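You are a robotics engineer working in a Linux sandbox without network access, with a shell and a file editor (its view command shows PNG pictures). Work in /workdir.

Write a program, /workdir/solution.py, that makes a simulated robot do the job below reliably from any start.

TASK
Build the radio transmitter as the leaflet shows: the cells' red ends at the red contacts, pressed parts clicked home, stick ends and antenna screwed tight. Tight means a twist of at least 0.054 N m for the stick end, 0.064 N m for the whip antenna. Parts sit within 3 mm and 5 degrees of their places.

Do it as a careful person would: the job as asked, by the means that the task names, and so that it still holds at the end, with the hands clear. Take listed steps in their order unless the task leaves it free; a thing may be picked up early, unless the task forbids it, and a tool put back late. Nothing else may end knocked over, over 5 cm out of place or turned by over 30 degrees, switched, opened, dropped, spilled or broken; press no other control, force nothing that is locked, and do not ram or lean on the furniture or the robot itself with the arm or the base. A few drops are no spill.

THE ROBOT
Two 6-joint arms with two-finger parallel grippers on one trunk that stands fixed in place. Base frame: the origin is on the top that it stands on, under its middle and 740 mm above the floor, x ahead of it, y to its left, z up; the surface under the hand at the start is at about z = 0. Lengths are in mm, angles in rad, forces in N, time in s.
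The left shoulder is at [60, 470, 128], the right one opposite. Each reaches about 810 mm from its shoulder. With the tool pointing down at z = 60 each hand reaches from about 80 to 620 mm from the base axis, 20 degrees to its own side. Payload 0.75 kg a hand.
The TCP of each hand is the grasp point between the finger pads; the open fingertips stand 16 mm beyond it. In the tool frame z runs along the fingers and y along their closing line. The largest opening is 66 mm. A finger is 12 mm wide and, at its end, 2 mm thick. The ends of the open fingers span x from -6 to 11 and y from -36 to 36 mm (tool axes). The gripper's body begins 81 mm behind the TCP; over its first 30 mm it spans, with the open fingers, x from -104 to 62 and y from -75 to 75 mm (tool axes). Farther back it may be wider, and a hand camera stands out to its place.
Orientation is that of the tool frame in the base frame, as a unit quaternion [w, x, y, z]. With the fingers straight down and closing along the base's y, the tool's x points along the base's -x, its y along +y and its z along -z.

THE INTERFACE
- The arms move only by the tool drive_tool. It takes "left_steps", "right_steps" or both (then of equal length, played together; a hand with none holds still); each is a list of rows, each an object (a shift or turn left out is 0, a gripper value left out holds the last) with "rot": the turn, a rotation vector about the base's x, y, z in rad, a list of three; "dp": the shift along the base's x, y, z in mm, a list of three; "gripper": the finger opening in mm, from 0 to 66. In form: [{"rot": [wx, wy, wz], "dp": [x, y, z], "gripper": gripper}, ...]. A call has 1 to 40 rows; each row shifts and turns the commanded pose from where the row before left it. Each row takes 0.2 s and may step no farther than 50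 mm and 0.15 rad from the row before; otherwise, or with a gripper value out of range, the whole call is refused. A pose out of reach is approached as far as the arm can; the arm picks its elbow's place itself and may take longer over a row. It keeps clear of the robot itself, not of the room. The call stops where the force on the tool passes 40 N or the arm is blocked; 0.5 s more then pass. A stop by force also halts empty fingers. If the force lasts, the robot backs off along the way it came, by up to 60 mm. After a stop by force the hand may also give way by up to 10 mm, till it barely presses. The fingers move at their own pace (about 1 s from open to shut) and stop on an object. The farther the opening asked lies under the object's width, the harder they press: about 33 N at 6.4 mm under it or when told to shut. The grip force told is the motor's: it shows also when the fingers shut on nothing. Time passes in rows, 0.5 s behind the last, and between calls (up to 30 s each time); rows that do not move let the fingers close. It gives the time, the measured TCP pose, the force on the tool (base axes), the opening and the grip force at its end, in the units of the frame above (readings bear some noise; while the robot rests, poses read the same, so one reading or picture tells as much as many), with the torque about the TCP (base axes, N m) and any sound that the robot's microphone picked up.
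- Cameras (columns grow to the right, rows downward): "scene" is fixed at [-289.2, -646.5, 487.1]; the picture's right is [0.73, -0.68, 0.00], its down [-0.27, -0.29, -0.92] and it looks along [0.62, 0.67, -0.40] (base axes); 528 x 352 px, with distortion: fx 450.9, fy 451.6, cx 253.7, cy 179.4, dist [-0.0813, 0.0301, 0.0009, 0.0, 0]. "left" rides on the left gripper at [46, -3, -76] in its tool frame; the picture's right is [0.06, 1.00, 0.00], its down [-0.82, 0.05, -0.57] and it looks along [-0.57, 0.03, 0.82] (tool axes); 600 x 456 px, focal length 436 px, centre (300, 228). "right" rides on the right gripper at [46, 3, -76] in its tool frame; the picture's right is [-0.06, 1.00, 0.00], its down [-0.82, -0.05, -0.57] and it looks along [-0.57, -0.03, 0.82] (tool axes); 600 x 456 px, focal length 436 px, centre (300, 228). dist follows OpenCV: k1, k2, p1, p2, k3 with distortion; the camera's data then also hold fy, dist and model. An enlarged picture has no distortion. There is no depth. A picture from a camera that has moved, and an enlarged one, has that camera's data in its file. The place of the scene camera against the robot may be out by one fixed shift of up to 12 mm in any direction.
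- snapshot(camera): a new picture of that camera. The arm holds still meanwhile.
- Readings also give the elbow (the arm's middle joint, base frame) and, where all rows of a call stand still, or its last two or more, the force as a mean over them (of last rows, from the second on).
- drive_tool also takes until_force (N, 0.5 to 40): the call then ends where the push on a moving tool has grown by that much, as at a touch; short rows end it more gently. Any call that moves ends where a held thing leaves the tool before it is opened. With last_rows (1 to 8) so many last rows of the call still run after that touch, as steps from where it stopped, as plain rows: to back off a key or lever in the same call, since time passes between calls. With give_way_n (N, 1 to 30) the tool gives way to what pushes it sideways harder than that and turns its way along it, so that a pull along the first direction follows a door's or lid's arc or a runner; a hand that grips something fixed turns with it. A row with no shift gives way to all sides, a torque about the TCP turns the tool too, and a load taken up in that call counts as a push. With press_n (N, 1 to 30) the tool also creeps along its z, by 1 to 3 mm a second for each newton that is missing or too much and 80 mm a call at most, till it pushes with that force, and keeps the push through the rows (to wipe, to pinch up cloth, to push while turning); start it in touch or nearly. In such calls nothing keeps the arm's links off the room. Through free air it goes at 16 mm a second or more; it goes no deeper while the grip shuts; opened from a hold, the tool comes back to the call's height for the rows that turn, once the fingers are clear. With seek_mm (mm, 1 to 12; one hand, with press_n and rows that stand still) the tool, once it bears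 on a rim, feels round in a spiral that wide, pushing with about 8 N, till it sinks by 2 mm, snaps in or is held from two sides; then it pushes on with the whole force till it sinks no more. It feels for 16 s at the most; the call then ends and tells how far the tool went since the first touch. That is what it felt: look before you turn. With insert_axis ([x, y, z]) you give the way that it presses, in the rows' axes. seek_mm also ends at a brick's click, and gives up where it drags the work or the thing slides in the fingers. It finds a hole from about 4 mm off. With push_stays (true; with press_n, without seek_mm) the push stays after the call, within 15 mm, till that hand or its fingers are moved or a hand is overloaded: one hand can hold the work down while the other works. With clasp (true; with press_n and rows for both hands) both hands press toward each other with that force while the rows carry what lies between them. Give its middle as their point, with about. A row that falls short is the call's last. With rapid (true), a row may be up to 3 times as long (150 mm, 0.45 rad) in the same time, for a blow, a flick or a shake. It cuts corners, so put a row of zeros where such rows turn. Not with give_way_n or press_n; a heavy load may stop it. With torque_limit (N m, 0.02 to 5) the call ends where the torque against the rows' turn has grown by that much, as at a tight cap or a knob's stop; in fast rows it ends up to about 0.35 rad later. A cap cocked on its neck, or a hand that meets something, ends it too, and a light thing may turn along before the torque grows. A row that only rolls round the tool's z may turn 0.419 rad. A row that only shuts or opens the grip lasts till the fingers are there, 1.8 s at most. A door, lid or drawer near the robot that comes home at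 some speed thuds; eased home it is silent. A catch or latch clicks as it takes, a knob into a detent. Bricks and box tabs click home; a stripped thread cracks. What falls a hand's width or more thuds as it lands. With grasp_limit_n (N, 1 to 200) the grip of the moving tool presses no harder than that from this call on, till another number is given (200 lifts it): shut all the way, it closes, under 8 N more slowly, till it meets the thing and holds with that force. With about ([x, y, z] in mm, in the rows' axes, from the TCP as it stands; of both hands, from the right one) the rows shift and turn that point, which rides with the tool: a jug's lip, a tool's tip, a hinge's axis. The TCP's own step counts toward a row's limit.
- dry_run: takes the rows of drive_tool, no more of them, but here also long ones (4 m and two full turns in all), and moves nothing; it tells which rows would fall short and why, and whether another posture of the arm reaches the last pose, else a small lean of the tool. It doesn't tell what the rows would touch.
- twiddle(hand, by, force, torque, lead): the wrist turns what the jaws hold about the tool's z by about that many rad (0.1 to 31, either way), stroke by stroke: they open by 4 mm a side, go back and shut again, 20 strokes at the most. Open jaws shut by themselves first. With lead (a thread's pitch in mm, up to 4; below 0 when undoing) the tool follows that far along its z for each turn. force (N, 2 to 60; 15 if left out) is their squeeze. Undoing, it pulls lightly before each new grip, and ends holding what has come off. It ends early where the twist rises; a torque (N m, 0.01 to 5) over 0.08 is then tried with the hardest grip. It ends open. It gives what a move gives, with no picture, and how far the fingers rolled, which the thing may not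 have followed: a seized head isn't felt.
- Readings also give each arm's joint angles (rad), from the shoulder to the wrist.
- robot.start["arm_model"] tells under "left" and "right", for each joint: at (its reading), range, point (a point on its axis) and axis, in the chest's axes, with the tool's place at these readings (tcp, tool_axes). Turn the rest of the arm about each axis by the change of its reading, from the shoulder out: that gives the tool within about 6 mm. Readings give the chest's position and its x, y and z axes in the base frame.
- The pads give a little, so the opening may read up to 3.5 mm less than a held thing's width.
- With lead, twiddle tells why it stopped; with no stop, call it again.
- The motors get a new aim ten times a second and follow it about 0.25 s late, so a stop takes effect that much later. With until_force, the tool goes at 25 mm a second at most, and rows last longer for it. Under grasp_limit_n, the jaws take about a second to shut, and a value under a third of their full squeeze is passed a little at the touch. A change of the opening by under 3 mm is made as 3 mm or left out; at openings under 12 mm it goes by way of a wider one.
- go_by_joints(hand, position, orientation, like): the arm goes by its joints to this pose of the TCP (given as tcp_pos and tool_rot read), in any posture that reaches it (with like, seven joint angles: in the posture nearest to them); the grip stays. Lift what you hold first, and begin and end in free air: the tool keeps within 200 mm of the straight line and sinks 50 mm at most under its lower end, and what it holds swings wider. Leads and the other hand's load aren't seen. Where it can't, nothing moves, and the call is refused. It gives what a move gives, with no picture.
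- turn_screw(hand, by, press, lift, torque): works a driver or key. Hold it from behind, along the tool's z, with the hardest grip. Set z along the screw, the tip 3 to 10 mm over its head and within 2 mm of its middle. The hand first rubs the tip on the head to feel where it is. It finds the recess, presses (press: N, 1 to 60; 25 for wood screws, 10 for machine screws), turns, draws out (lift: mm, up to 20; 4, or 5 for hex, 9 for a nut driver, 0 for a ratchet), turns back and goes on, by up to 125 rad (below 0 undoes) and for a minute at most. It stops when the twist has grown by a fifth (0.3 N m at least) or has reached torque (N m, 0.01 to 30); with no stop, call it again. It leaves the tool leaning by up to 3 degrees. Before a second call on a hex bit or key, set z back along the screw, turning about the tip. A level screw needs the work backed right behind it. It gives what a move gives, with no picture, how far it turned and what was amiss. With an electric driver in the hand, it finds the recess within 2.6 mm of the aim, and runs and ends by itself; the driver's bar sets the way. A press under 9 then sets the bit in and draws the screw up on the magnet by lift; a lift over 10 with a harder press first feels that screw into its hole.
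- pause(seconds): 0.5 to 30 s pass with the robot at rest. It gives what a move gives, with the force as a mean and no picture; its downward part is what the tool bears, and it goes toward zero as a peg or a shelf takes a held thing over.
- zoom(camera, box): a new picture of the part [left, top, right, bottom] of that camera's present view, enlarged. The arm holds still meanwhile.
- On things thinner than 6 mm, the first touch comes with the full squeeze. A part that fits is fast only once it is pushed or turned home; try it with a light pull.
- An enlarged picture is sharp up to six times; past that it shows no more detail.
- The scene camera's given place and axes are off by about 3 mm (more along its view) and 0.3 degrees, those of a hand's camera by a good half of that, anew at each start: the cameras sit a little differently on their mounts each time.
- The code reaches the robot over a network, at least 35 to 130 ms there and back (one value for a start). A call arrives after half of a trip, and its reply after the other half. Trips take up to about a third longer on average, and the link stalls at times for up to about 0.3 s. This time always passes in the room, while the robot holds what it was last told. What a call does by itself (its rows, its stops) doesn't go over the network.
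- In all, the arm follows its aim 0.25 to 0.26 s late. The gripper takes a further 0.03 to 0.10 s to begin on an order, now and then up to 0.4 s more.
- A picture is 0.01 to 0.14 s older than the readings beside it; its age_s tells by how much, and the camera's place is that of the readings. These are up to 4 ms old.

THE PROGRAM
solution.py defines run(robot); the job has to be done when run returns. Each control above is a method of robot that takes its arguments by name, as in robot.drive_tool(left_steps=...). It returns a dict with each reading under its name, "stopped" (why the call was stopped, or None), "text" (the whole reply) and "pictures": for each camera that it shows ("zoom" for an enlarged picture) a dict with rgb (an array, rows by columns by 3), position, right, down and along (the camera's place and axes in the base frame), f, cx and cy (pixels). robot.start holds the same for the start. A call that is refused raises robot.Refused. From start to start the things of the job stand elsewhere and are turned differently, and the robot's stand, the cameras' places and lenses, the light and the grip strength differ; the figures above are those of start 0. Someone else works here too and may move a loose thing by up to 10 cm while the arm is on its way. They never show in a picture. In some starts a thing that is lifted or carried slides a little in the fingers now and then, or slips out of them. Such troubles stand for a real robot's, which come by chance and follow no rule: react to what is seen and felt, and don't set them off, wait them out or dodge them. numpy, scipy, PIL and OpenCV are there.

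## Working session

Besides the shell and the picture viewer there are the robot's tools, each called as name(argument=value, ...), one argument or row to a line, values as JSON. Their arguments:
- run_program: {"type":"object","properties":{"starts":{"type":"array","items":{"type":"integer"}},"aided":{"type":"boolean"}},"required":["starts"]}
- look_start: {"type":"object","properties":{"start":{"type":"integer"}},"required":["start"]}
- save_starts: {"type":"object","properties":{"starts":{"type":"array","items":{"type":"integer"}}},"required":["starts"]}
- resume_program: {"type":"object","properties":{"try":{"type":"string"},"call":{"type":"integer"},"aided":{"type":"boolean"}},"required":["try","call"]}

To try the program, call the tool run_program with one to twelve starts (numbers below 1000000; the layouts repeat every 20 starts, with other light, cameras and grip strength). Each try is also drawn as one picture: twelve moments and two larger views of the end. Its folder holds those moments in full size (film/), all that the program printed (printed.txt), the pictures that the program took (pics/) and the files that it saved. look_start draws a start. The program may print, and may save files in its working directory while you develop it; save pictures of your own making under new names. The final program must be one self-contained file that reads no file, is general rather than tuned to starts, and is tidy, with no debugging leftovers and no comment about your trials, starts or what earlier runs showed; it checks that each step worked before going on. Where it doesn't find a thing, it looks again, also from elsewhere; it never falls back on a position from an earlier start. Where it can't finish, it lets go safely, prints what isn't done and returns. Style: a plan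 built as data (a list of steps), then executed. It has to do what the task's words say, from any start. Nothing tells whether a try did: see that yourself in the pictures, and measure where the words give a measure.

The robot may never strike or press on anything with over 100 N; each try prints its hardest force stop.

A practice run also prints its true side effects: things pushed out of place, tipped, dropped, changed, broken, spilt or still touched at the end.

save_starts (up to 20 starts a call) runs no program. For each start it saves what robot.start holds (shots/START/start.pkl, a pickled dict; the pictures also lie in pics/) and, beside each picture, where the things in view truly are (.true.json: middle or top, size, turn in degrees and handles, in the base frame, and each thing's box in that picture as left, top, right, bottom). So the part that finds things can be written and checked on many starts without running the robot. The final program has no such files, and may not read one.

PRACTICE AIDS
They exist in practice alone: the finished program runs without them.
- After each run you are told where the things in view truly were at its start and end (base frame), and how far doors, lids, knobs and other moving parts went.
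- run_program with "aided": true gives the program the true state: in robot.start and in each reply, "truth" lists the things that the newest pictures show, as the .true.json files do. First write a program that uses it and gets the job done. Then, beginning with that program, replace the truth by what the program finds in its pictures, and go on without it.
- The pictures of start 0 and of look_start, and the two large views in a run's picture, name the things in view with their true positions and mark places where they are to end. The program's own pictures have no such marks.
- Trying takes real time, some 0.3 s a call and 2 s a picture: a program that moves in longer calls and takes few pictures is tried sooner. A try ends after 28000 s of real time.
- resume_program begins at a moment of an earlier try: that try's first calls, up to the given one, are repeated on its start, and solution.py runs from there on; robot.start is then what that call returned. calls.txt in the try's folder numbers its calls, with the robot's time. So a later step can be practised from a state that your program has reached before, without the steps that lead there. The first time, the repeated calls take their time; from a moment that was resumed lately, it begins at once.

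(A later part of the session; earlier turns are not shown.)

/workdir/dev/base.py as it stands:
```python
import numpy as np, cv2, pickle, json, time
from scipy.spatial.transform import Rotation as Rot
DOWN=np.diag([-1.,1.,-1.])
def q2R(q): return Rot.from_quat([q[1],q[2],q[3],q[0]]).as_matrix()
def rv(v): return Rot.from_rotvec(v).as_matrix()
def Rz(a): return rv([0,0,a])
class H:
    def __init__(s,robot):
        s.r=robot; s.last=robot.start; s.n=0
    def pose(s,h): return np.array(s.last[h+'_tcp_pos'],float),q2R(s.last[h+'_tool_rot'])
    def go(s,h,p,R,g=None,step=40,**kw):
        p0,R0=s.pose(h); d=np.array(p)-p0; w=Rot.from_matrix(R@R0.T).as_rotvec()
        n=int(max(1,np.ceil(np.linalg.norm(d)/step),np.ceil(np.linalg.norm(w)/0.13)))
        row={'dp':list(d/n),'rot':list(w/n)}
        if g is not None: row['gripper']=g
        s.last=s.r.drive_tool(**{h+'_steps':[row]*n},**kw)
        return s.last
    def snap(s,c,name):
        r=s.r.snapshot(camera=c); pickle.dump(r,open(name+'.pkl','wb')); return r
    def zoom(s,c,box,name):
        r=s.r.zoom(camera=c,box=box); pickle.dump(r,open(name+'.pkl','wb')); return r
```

View /workdir/pics/leaf_big.png

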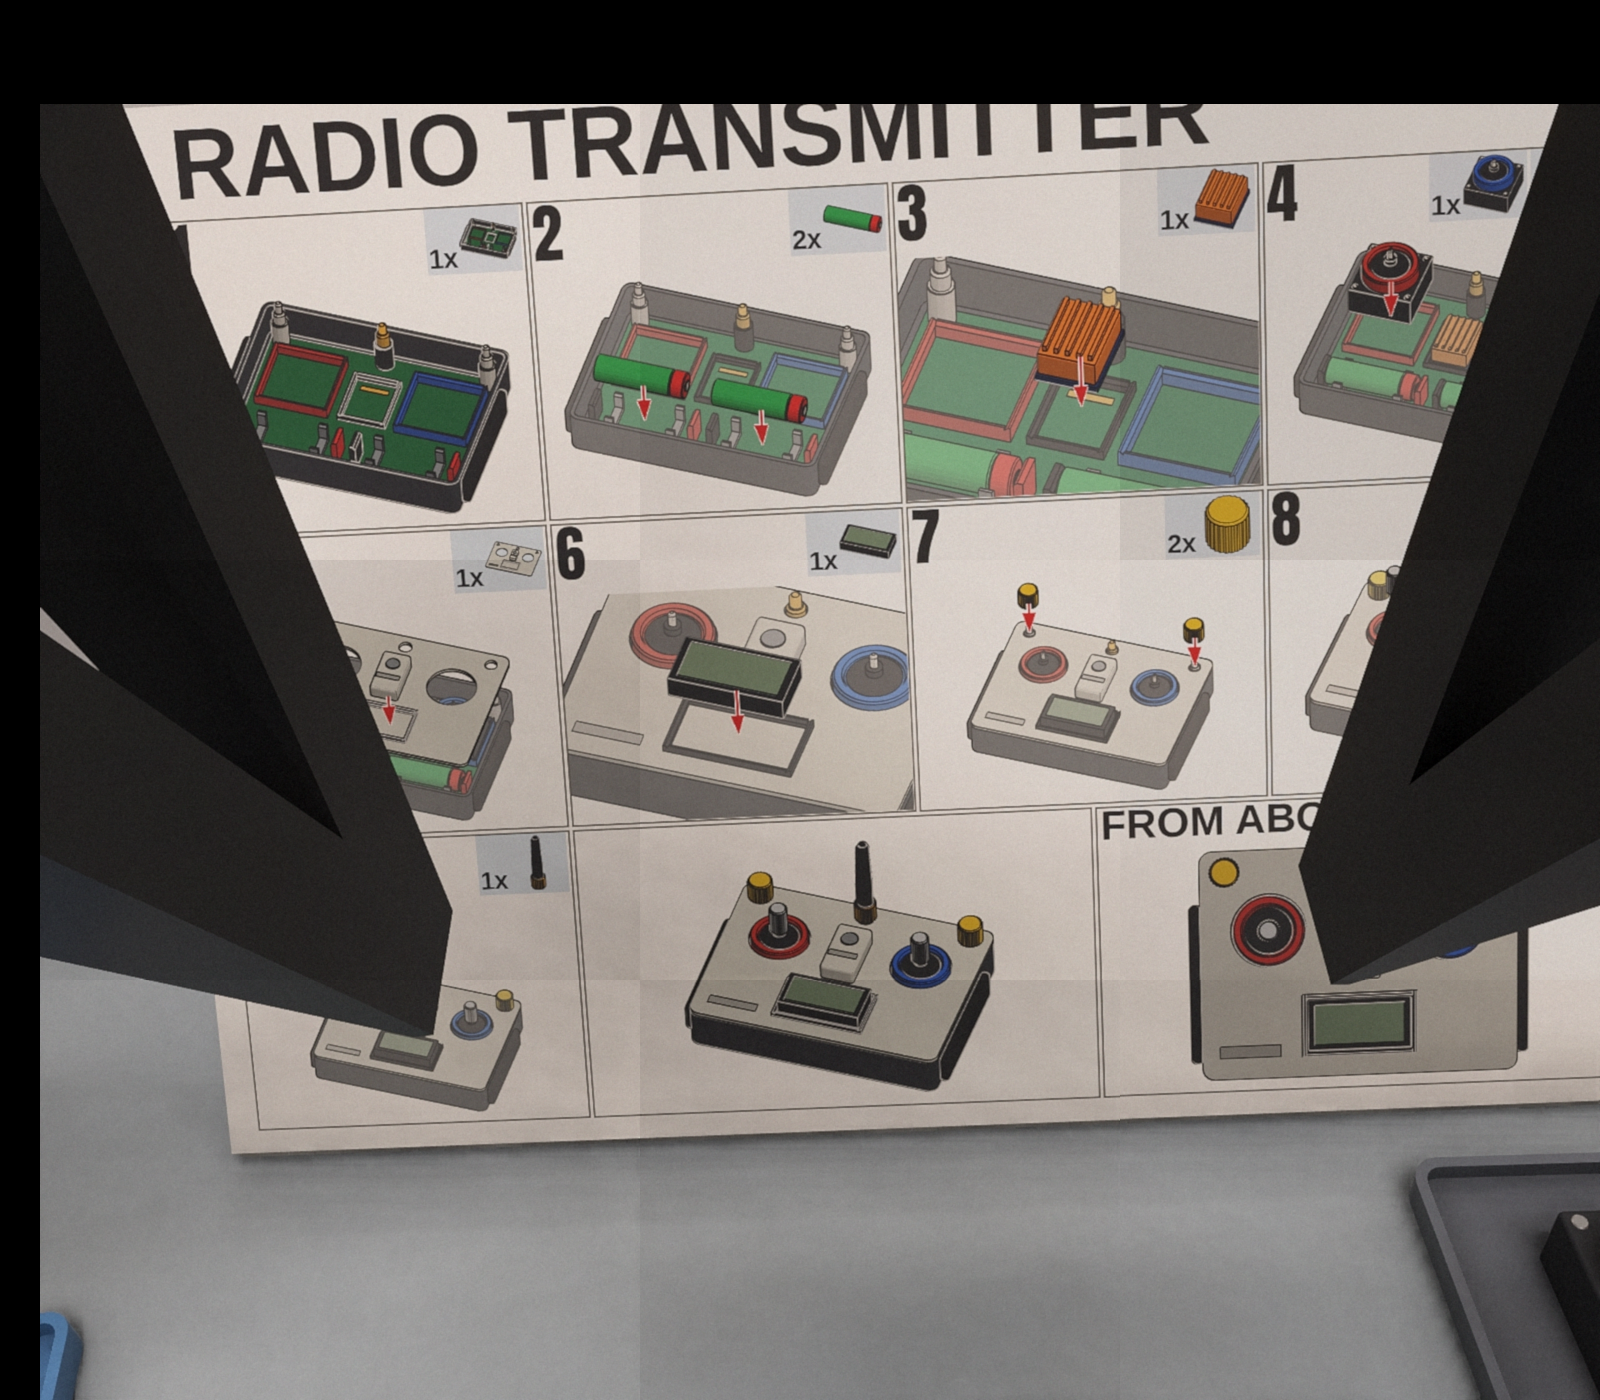

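```bash
cd /workdir; cat >> dev/base.py <<'E'
SH={'left':np.array([60,470,128.]),'right':np.array([60,-470,128.])}
def toolR(az,lean):
    "az: azimuth of tool x (camera side); lean>0 swings the fingers toward the camera side"
    return Rz(az-np.pi)@rv([0,lean,0])@DOWN
def view(h,hand,target,dist,az,lean):
    R=toolR(az,lean); cam=np.array([46,0,-76.]); al=R@np.array([-0.57,0,0.82])
    p=np.array(target)-al*dist-R@cam
    try:
        h.last=h.r.go_by_joints(hand=hand,position=list(p),orientation=list(np.roll(Rot.from_matrix(R).as_quat(),1)))
    except h.r.Refused as e:
        print('refused',e); return False
    return True
def shoot(h,hand,name,boxes=()):
    r=h.r.snapshot(camera=hand)
    out={'read':{k:v for k,v in h.last.items() if k not in('pictures','text')},'pic':r['pictures'][hand],'zooms':[],'truth':r.get('truth')}
    for b in boxes: out['zooms'].append(h.r.zoom(camera=hand,box=list(b))['pictures']['zoom'])
    pickle.dump(out,open(name+'.pkl','wb'))
QUAD=[(0,0,300,228),(300,0,600,228),(0,228,300,456),(300,228,600,456)]
E
cat dev/base.py > solution.py; cat >> solution.py <<'E'
def run(robot):
    h=H(robot)
    h.go('right',[300,-300,280],DOWN)
    c=[273,32,10]
    k=0
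    for az,lean,d in [(180,0.6,260),(180,0.0,260),(90,0,260),(0,0.0,260),(0,0.6,260),(-110,0.6,260),(-110,0,260),(130,-0.3,260)]:
        if view(h,'left',c,d,np.radians(az),lean):
            print(k,az,lean,h.last['left_joint angles'],h.last['left_tcp_pos'],h.last['stopped'])
            shoot(h,'left',f'case{k}',[(120,50,300,187),(300,50,480,187),(120,187,300,324),(300,187,480,324)] and QUAD)
        k+=1
E
```

```text
(no output)
```

run_program(
  starts=[0],
  aided=true,
)

```text
start 0: the program ran to its end; ended at 23 s after 49 calls; force stops 0; side effects: none; picture: runs/004_start0/film.png
truly, at the start (base frame, mm): transmitter case middle [273.0, 32.0, 22.0], turned 84.0 degrees; red gimbal middle [395.0, -198.0, 28.0], turned -90.0 degrees; blue gimbal middle [318.0, -327.0, 28.0], turned 140.0 degrees; face plate middle [303.0, 302.0, 19.0], turned -74.0 degrees; screen middle [181.0, 314.0, 12.0], turned -74.0 degrees; radio module middle [225.0, 193.0, 14.0], turned 120.0 degrees; stick end middle [325.0, -185.0, 16.0], turned -90.0 degrees; trim knob middle [238.0, -260.0, 13.0], turned 175.0 degrees; round cell middle [169.0, -178.0, 9.0], turned 76.0 degrees; stick end middle [341.0, -229.0, 12.0], turned -171.0 degrees; trim knob middle [433.0, -356.0, 13.0], turned -27.0 degrees; round cell middle [166.0, -311.0, 9.0], turned -83.0 degrees; whip antenna middle [395.0, -344.0, 40.0], turned -90.0 degrees; transmitter leaflet middle [562.0, -17.0, 133.0], turned -90.0 degrees; gimbal tray middle [325.0, -263.0, 8.0], turned -90.0 degrees; face plate tray middle [268.0, 292.0, 7.0], turned -74.0 degrees
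truly, at the end (base frame, mm): transmitter case middle [273.0, 32.0, 22.0], turned 84.0 degrees; red gimbal middle [395.0, -198.0, 28.0], turned -90.0 degrees; blue gimbal middle [318.0, -327.0, 28.0], turned 140.0 degrees; face plate middle [303.0, 302.0, 19.0], turned -74.0 degrees; screen middle [181.0, 314.0, 12.0], turned -74.0 degrees; radio module middle [225.0, 193.0, 14.0], turned 120.0 degrees; stick end middle [325.0, -185.0, 16.0], turned -90.0 degrees; trim knob middle [238.0, -260.0, 13.0], turned 175.0 degrees; round cell middle [169.0, -178.0, 9.0], turned 76.0 degrees; stick end middle [341.0, -229.0, 12.0], turned -171.0 degrees; trim knob middle [433.0, -356.0, 13.0], turned -27.0 degrees; round cell middle [166.0, -311.0, 9.0], turned -83.0 degrees; whip antenna middle [395.0, -344.0, 40.0], turned -90.0 degrees; face plate tray middle [268.0, 292.0, 7.0], turned -74.0 degrees; gimbal tray middle [325.0, -263.0, 8.0], turned -90.0 degrees; transmitter leaflet middle [562.0, -17.0, 133.0], turned -90.0 degrees
0 180 0.6 [0.941, 0.73, 0.0, 0.752, 0.517, 2.0, 1.087] [267.2, 34.1, 173.9] None
1 180 0.0 [1.321, 0.367, 0.0, 1.386, 0.005, 1.422, 1.323] [170.4, 32.2, 132.6] None
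2 90 0 [1.007, 0.187, 0.0, 1.642, 0.0, 1.346, -0.56] [272.3, 133.8, 135.4] None
3 0 0.0 [0.949, 0.717, 0.0, 0.773, -0.002, 1.667, -2.187] [373.0, 32.9, 139.8] None
4 0 0.6 [1.33, 0.365, 0.0, 1.395, -0.595, 1.309, -1.686] [278.8, 31.6, 164.1] None
5 -110 0.6 [0.935, 0.262, 0.0, 1.546, 0.562, 1.084, 1.95] [270.2, 25.6, 164.4] None
6 -110 0 [1.25, 0.922, 0.0, 0.391, 0.005, 1.847, 2.468] [236.8, -63.0, 139.5] None
7 130 -0.3 [1.278, -0.079, 0.0, 2.122, -0.154, 0.853, 0.497] [184.0, 139.5, 102.5] None
```

```bash
cd /workdir; cat > dev/ut.py <<'E'
import pickle,numpy as np,cv2
from PIL import Image
def load(f): return pickle.load(open(f,'rb'))
def quad(d):
    z=[p['rgb'] for p in d['zooms']]
    return np.vstack([np.hstack(z[:2]),np.hstack(z[2:4])])
def save(a,n): Image.fromarray(a).save('/workdir/pics/'+n+'.png')
def grid(ims,n):
    h=max(i.shape[0] for i in ims); w=max(i.shape[1] for i in ims)
    ims=[np.pad(i,((0,h-i.shape[0]),(0,w-i.shape[1]),(0,0))) for i in ims]
    while len(ims)%n: ims.append(ims[0]*0)
    return np.vstack([np.hstack(ims[i:i+n]) for i in range(0,len(ims),n)])
E
cd dev; python3 -c "
from ut import *
save(grid([load(f'../runs/004_start0/case{k}.pkl')['pic']['rgb'] for k in range(8)],3),'a')
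save(quad(load('../runs/004_start0/case5.pkl')),'b')
"
```

```text
(no output)
```

View /workdir/pics/a.png

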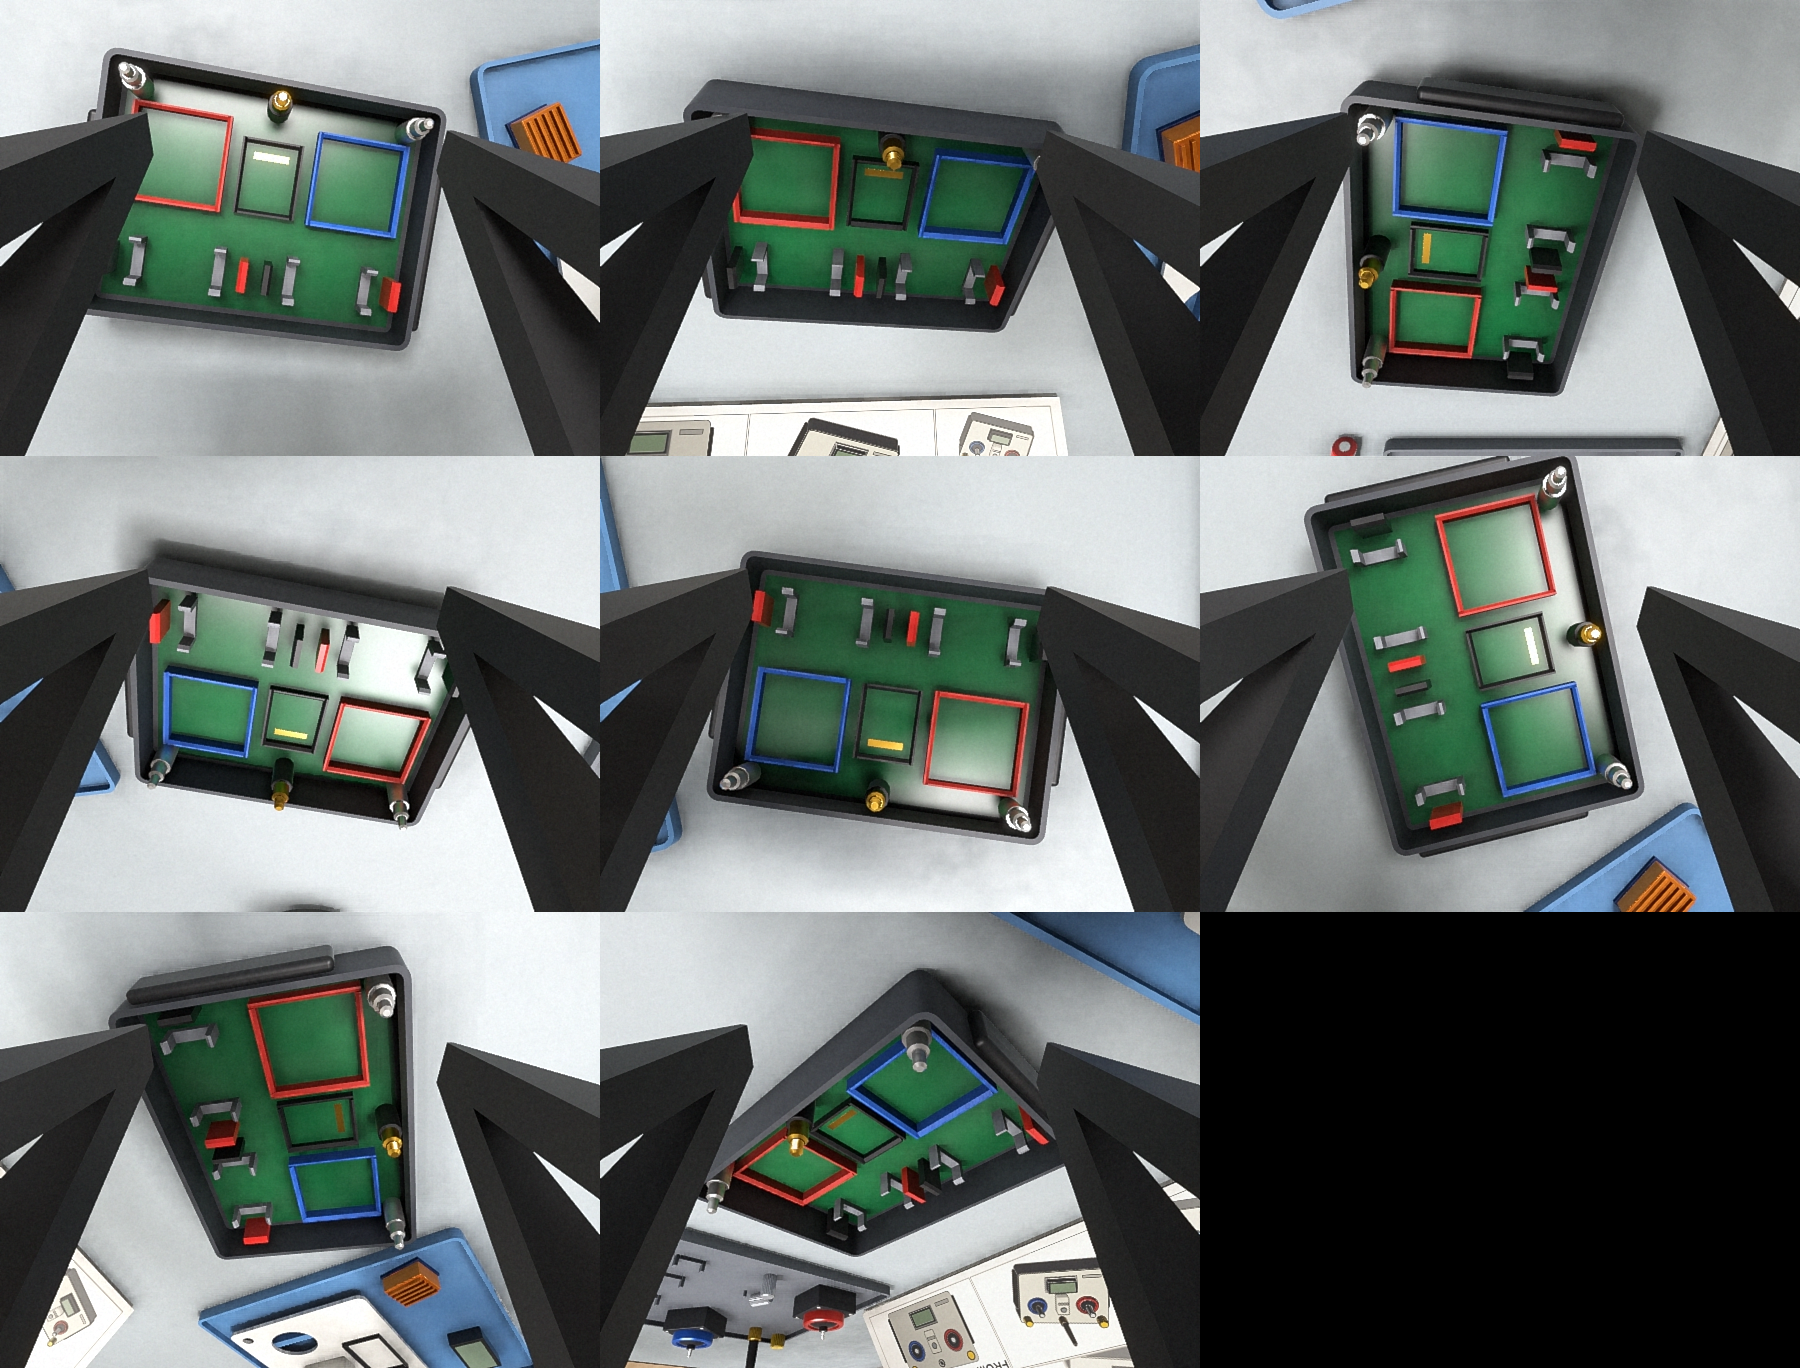

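```bash
cd /workdir; cat dev/base.py > solution.py; cat >> solution.py <<'E'
def run(robot):
    h=H(robot)
    def obj(hand,name,c,size,views):
        for k,(az,lean,d) in enumerate(views):
            if view(h,hand,c,d,np.radians(az),lean):
                w=min(300,max(50,436*size/d*0.75)); 
                print(name,k,h.last[hand+'_tcp_pos'],h.last['stopped'])
                shoot(h,hand,f'{name}{k}',[(300-w,228-w*.76,300+w,228+w*.76)])
    h.go('right',[300,-300,280],DOWN)
    obj('left','plate',[303,302,15],200,[(180,0.6,270),(180,0,250),(90,-0.3,270),(0,0,250),(-100,0,250)])
    obj('left','screen',[181,314,12],70,[(180,0.6,180),(90,0,180),(0,-0.2,220)])
    obj('left','module',[225,193,12],60,[(180,0.6,180),(120,-0.2,220),(30,-0.2,220),(-60,-0.2,220),(210,-0.2,220)])
    h.go('left',[300,300,280],DOWN)
    obj('right','red',[395,-198,25],80,[(180,0.6,200),(180,-0.3,240),(-135,-0.2,220),(90,-0.2,240)])
    obj('right','stickup',[325,-185,16],45,[(180,0.6,180),(180,-0.3,220)])
    obj('right','stickly',[341,-229,12],45,[(180,0.6,180),(99,-0.3,220),(-81,-0.3,240),(189,-0.3,220),(9,-0.3,220)])
    obj('right','knob',[238,-260,13],45,[(180,0.6,180),(90,-0.3,220)])
    obj('right','cell',[169,-178,9],80,[(180,0.6,180),(76,-0.3,220),(-104,-0.3,220)])
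    obj('right','ant',[395,-344,40],90,[(180,0.6,220),(90,-0.3,240)])
    obj('right','tray',[325,-263,8],300,[(180,0.6,380)])
E
```

```text
(no output)
```

run_program(
  starts=[0],
  aided=true,
)

```text
start 0: the program ran to its end; ended at 82 s after 92 calls; force stops 0; side effects: none; picture: runs/005_start0/film.png
truly, at the start (base frame, mm): transmitter case middle [273.0, 32.0, 22.0], turned 84.0 degrees; red gimbal middle [395.0, -198.0, 28.0], turned -90.0 degrees; blue gimbal middle [318.0, -327.0, 28.0], turned 140.0 degrees; face plate middle [303.0, 302.0, 19.0], turned -74.0 degrees; screen middle [181.0, 314.0, 12.0], turned -74.0 degrees; radio module middle [225.0, 193.0, 14.0], turned 120.0 degrees; stick end middle [325.0, -185.0, 16.0], turned -90.0 degrees; trim knob middle [238.0, -260.0, 13.0], turned 175.0 degrees; round cell middle [169.0, -178.0, 9.0], turned 76.0 degrees; stick end middle [341.0, -229.0, 12.0], turned -171.0 degrees; trim knob middle [433.0, -356.0, 13.0], turned -27.0 degrees; round cell middle [166.0, -311.0, 9.0], turned -83.0 degrees; whip antenna middle [395.0, -344.0, 40.0], turned -90.0 degrees; transmitter leaflet middle [562.0, -17.0, 133.0], turned -90.0 degrees; gimbal tray middle [325.0, -263.0, 8.0], turned -90.0 degrees; face plate tray middle [268.0, 292.0, 7.0], turned -74.0 degrees
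truly, at the end (base frame, mm): transmitter case middle [273.0, 32.0, 22.0], turned 84.0 degrees; red gimbal middle [395.0, -198.0, 28.0], turned -90.0 degrees; blue gimbal middle [318.0, -327.0, 28.0], turned 140.0 degrees; face plate middle [303.0, 302.0, 19.0], turned -74.0 degrees; screen middle [181.0, 314.0, 12.0], turned -74.0 degrees; radio module middle [225.0, 193.0, 14.0], turned 120.0 degrees; stick end middle [325.0, -185.0, 16.0], turned -90.0 degrees; trim knob middle [238.0, -260.0, 13.0], turned 175.0 degrees; round cell middle [169.0, -178.0, 9.0], turned 76.0 degrees; stick end middle [391.0, -298.0, 11.0], turned -19.0 degrees; trim knob middle [433.0, -356.0, 13.0], turned -27.0 degrees; round cell middle [166.0, -311.0, 9.0], turned -83.0 degrees; whip antenna middle [395.0, -344.0, 40.0], turned -90.0 degrees; gimbal tray middle [325.0, -263.0, 8.0], turned -90.0 degrees; transmitter leaflet middle [562.0, -17.0, 133.0], turned -90.0 degrees; face plate tray middle [268.0, 292.0, 7.0], turned -74.0 degrees
plate 0 [298.6, 301.1, 188.2] None
plate 1 [206.4, 302.3, 140.9] None
plate 2 [302.3, 447.9, 120.7] None
plate 3 [395.9, 303.6, 138.8] None
plate 4 [286.1, 208.0, 134.7] None
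screen 0 [175.6, 314.3, 99.1] None
screen 1 [180.1, 371.2, 81.7] None
screen 2 [276.2, 316.2, 94.8] None
module 0 [218.0, 196.2, 99.3] None
module 1 [174.8, 279.8, 95.8] None
module 2 [306.7, 244.6, 94.2] None
refused it found no way there; nothing moved
refused it found no way there; nothing moved
red 0 [386.7, -198.9, 130.8] None
red 1 [271.9, -199.5, 105.8] None
red 2 [323.3, -268.0, 104.1] None
red 3 [393.9, -87.0, 118.6] None
stickup 0 [317.7, -185.3, 94.8] None
stickup 1 [217.6, -186.9, 84.9] None
stickly 0 [332.6, -231.3, 98.4] None
stickly 1 [322.6, -127.5, 82.8] None
stickly 2 [358.9, -349.9, 93.9] None
stickly 3 [235.7, -247.9, 83.2] None
stickly 4 [442.9, -214.0, 82.3] None
knob 0 [232.0, -261.5, 97.7] None
knob 1 [236.7, -157.5, 85.0] None
cell 0 [162.4, -179.2, 91.8] None
cell 1 [195.5, -78.3, 79.7] None
cell 2 [141.7, -282.9, 82.7] None
ant 0 [386.3, -345.2, 166.0] None
ant 1 [394.4, -222.7, 124.9] None
refused it found no way there; nothing moved
```

View /workdir/pics/b.png

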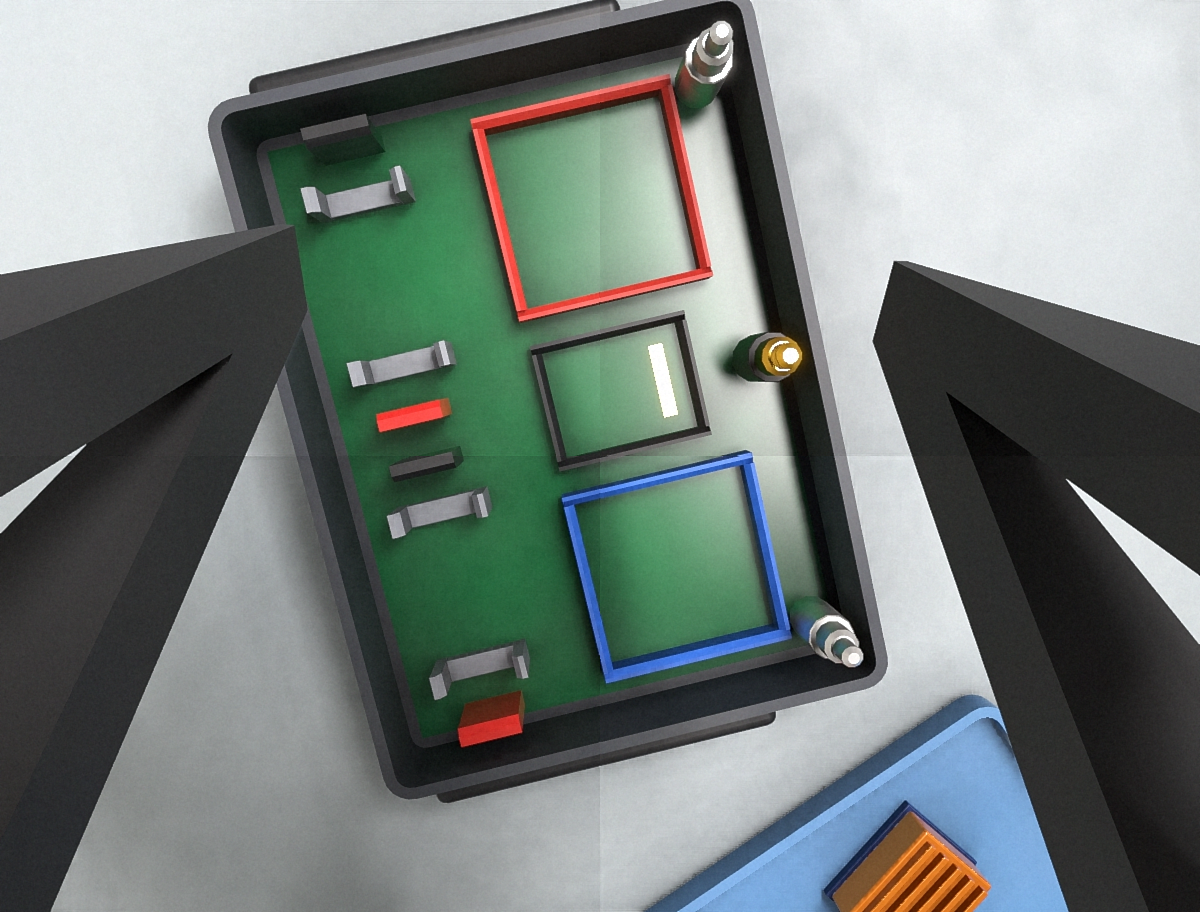

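```bash
cd /workdir/dev; python3 -c "
from ut import *
D='../runs/005_start0/'
z=lambda n: load(D+n+'.pkl')['zooms'][0]['rgb']
save(grid([z(n) for n in 'plate0 plate1 plate2 plate3 plate4 screen0 screen1 module0 module1'.split()],3),'a')
save(grid([z(n) for n in 'module2 red0 red1 red2 stickup0 stickup1 stickly0 stickly1 stickly2 stickly3 stickly4 knob0 knob1 cell0 cell1 cell2 ant0 ant1'.split()][:9],3),'b')
save(grid([z(n) for n in 'module2 red0 red1 red2 stickup0 stickup1 stickly0 stickly1 stickly2 stickly3 stickly4 knob0 knob1 cell0 cell1 cell2 ant0 ant1'.split()][9:],3),'c')
"
```

```text
(no output)
```

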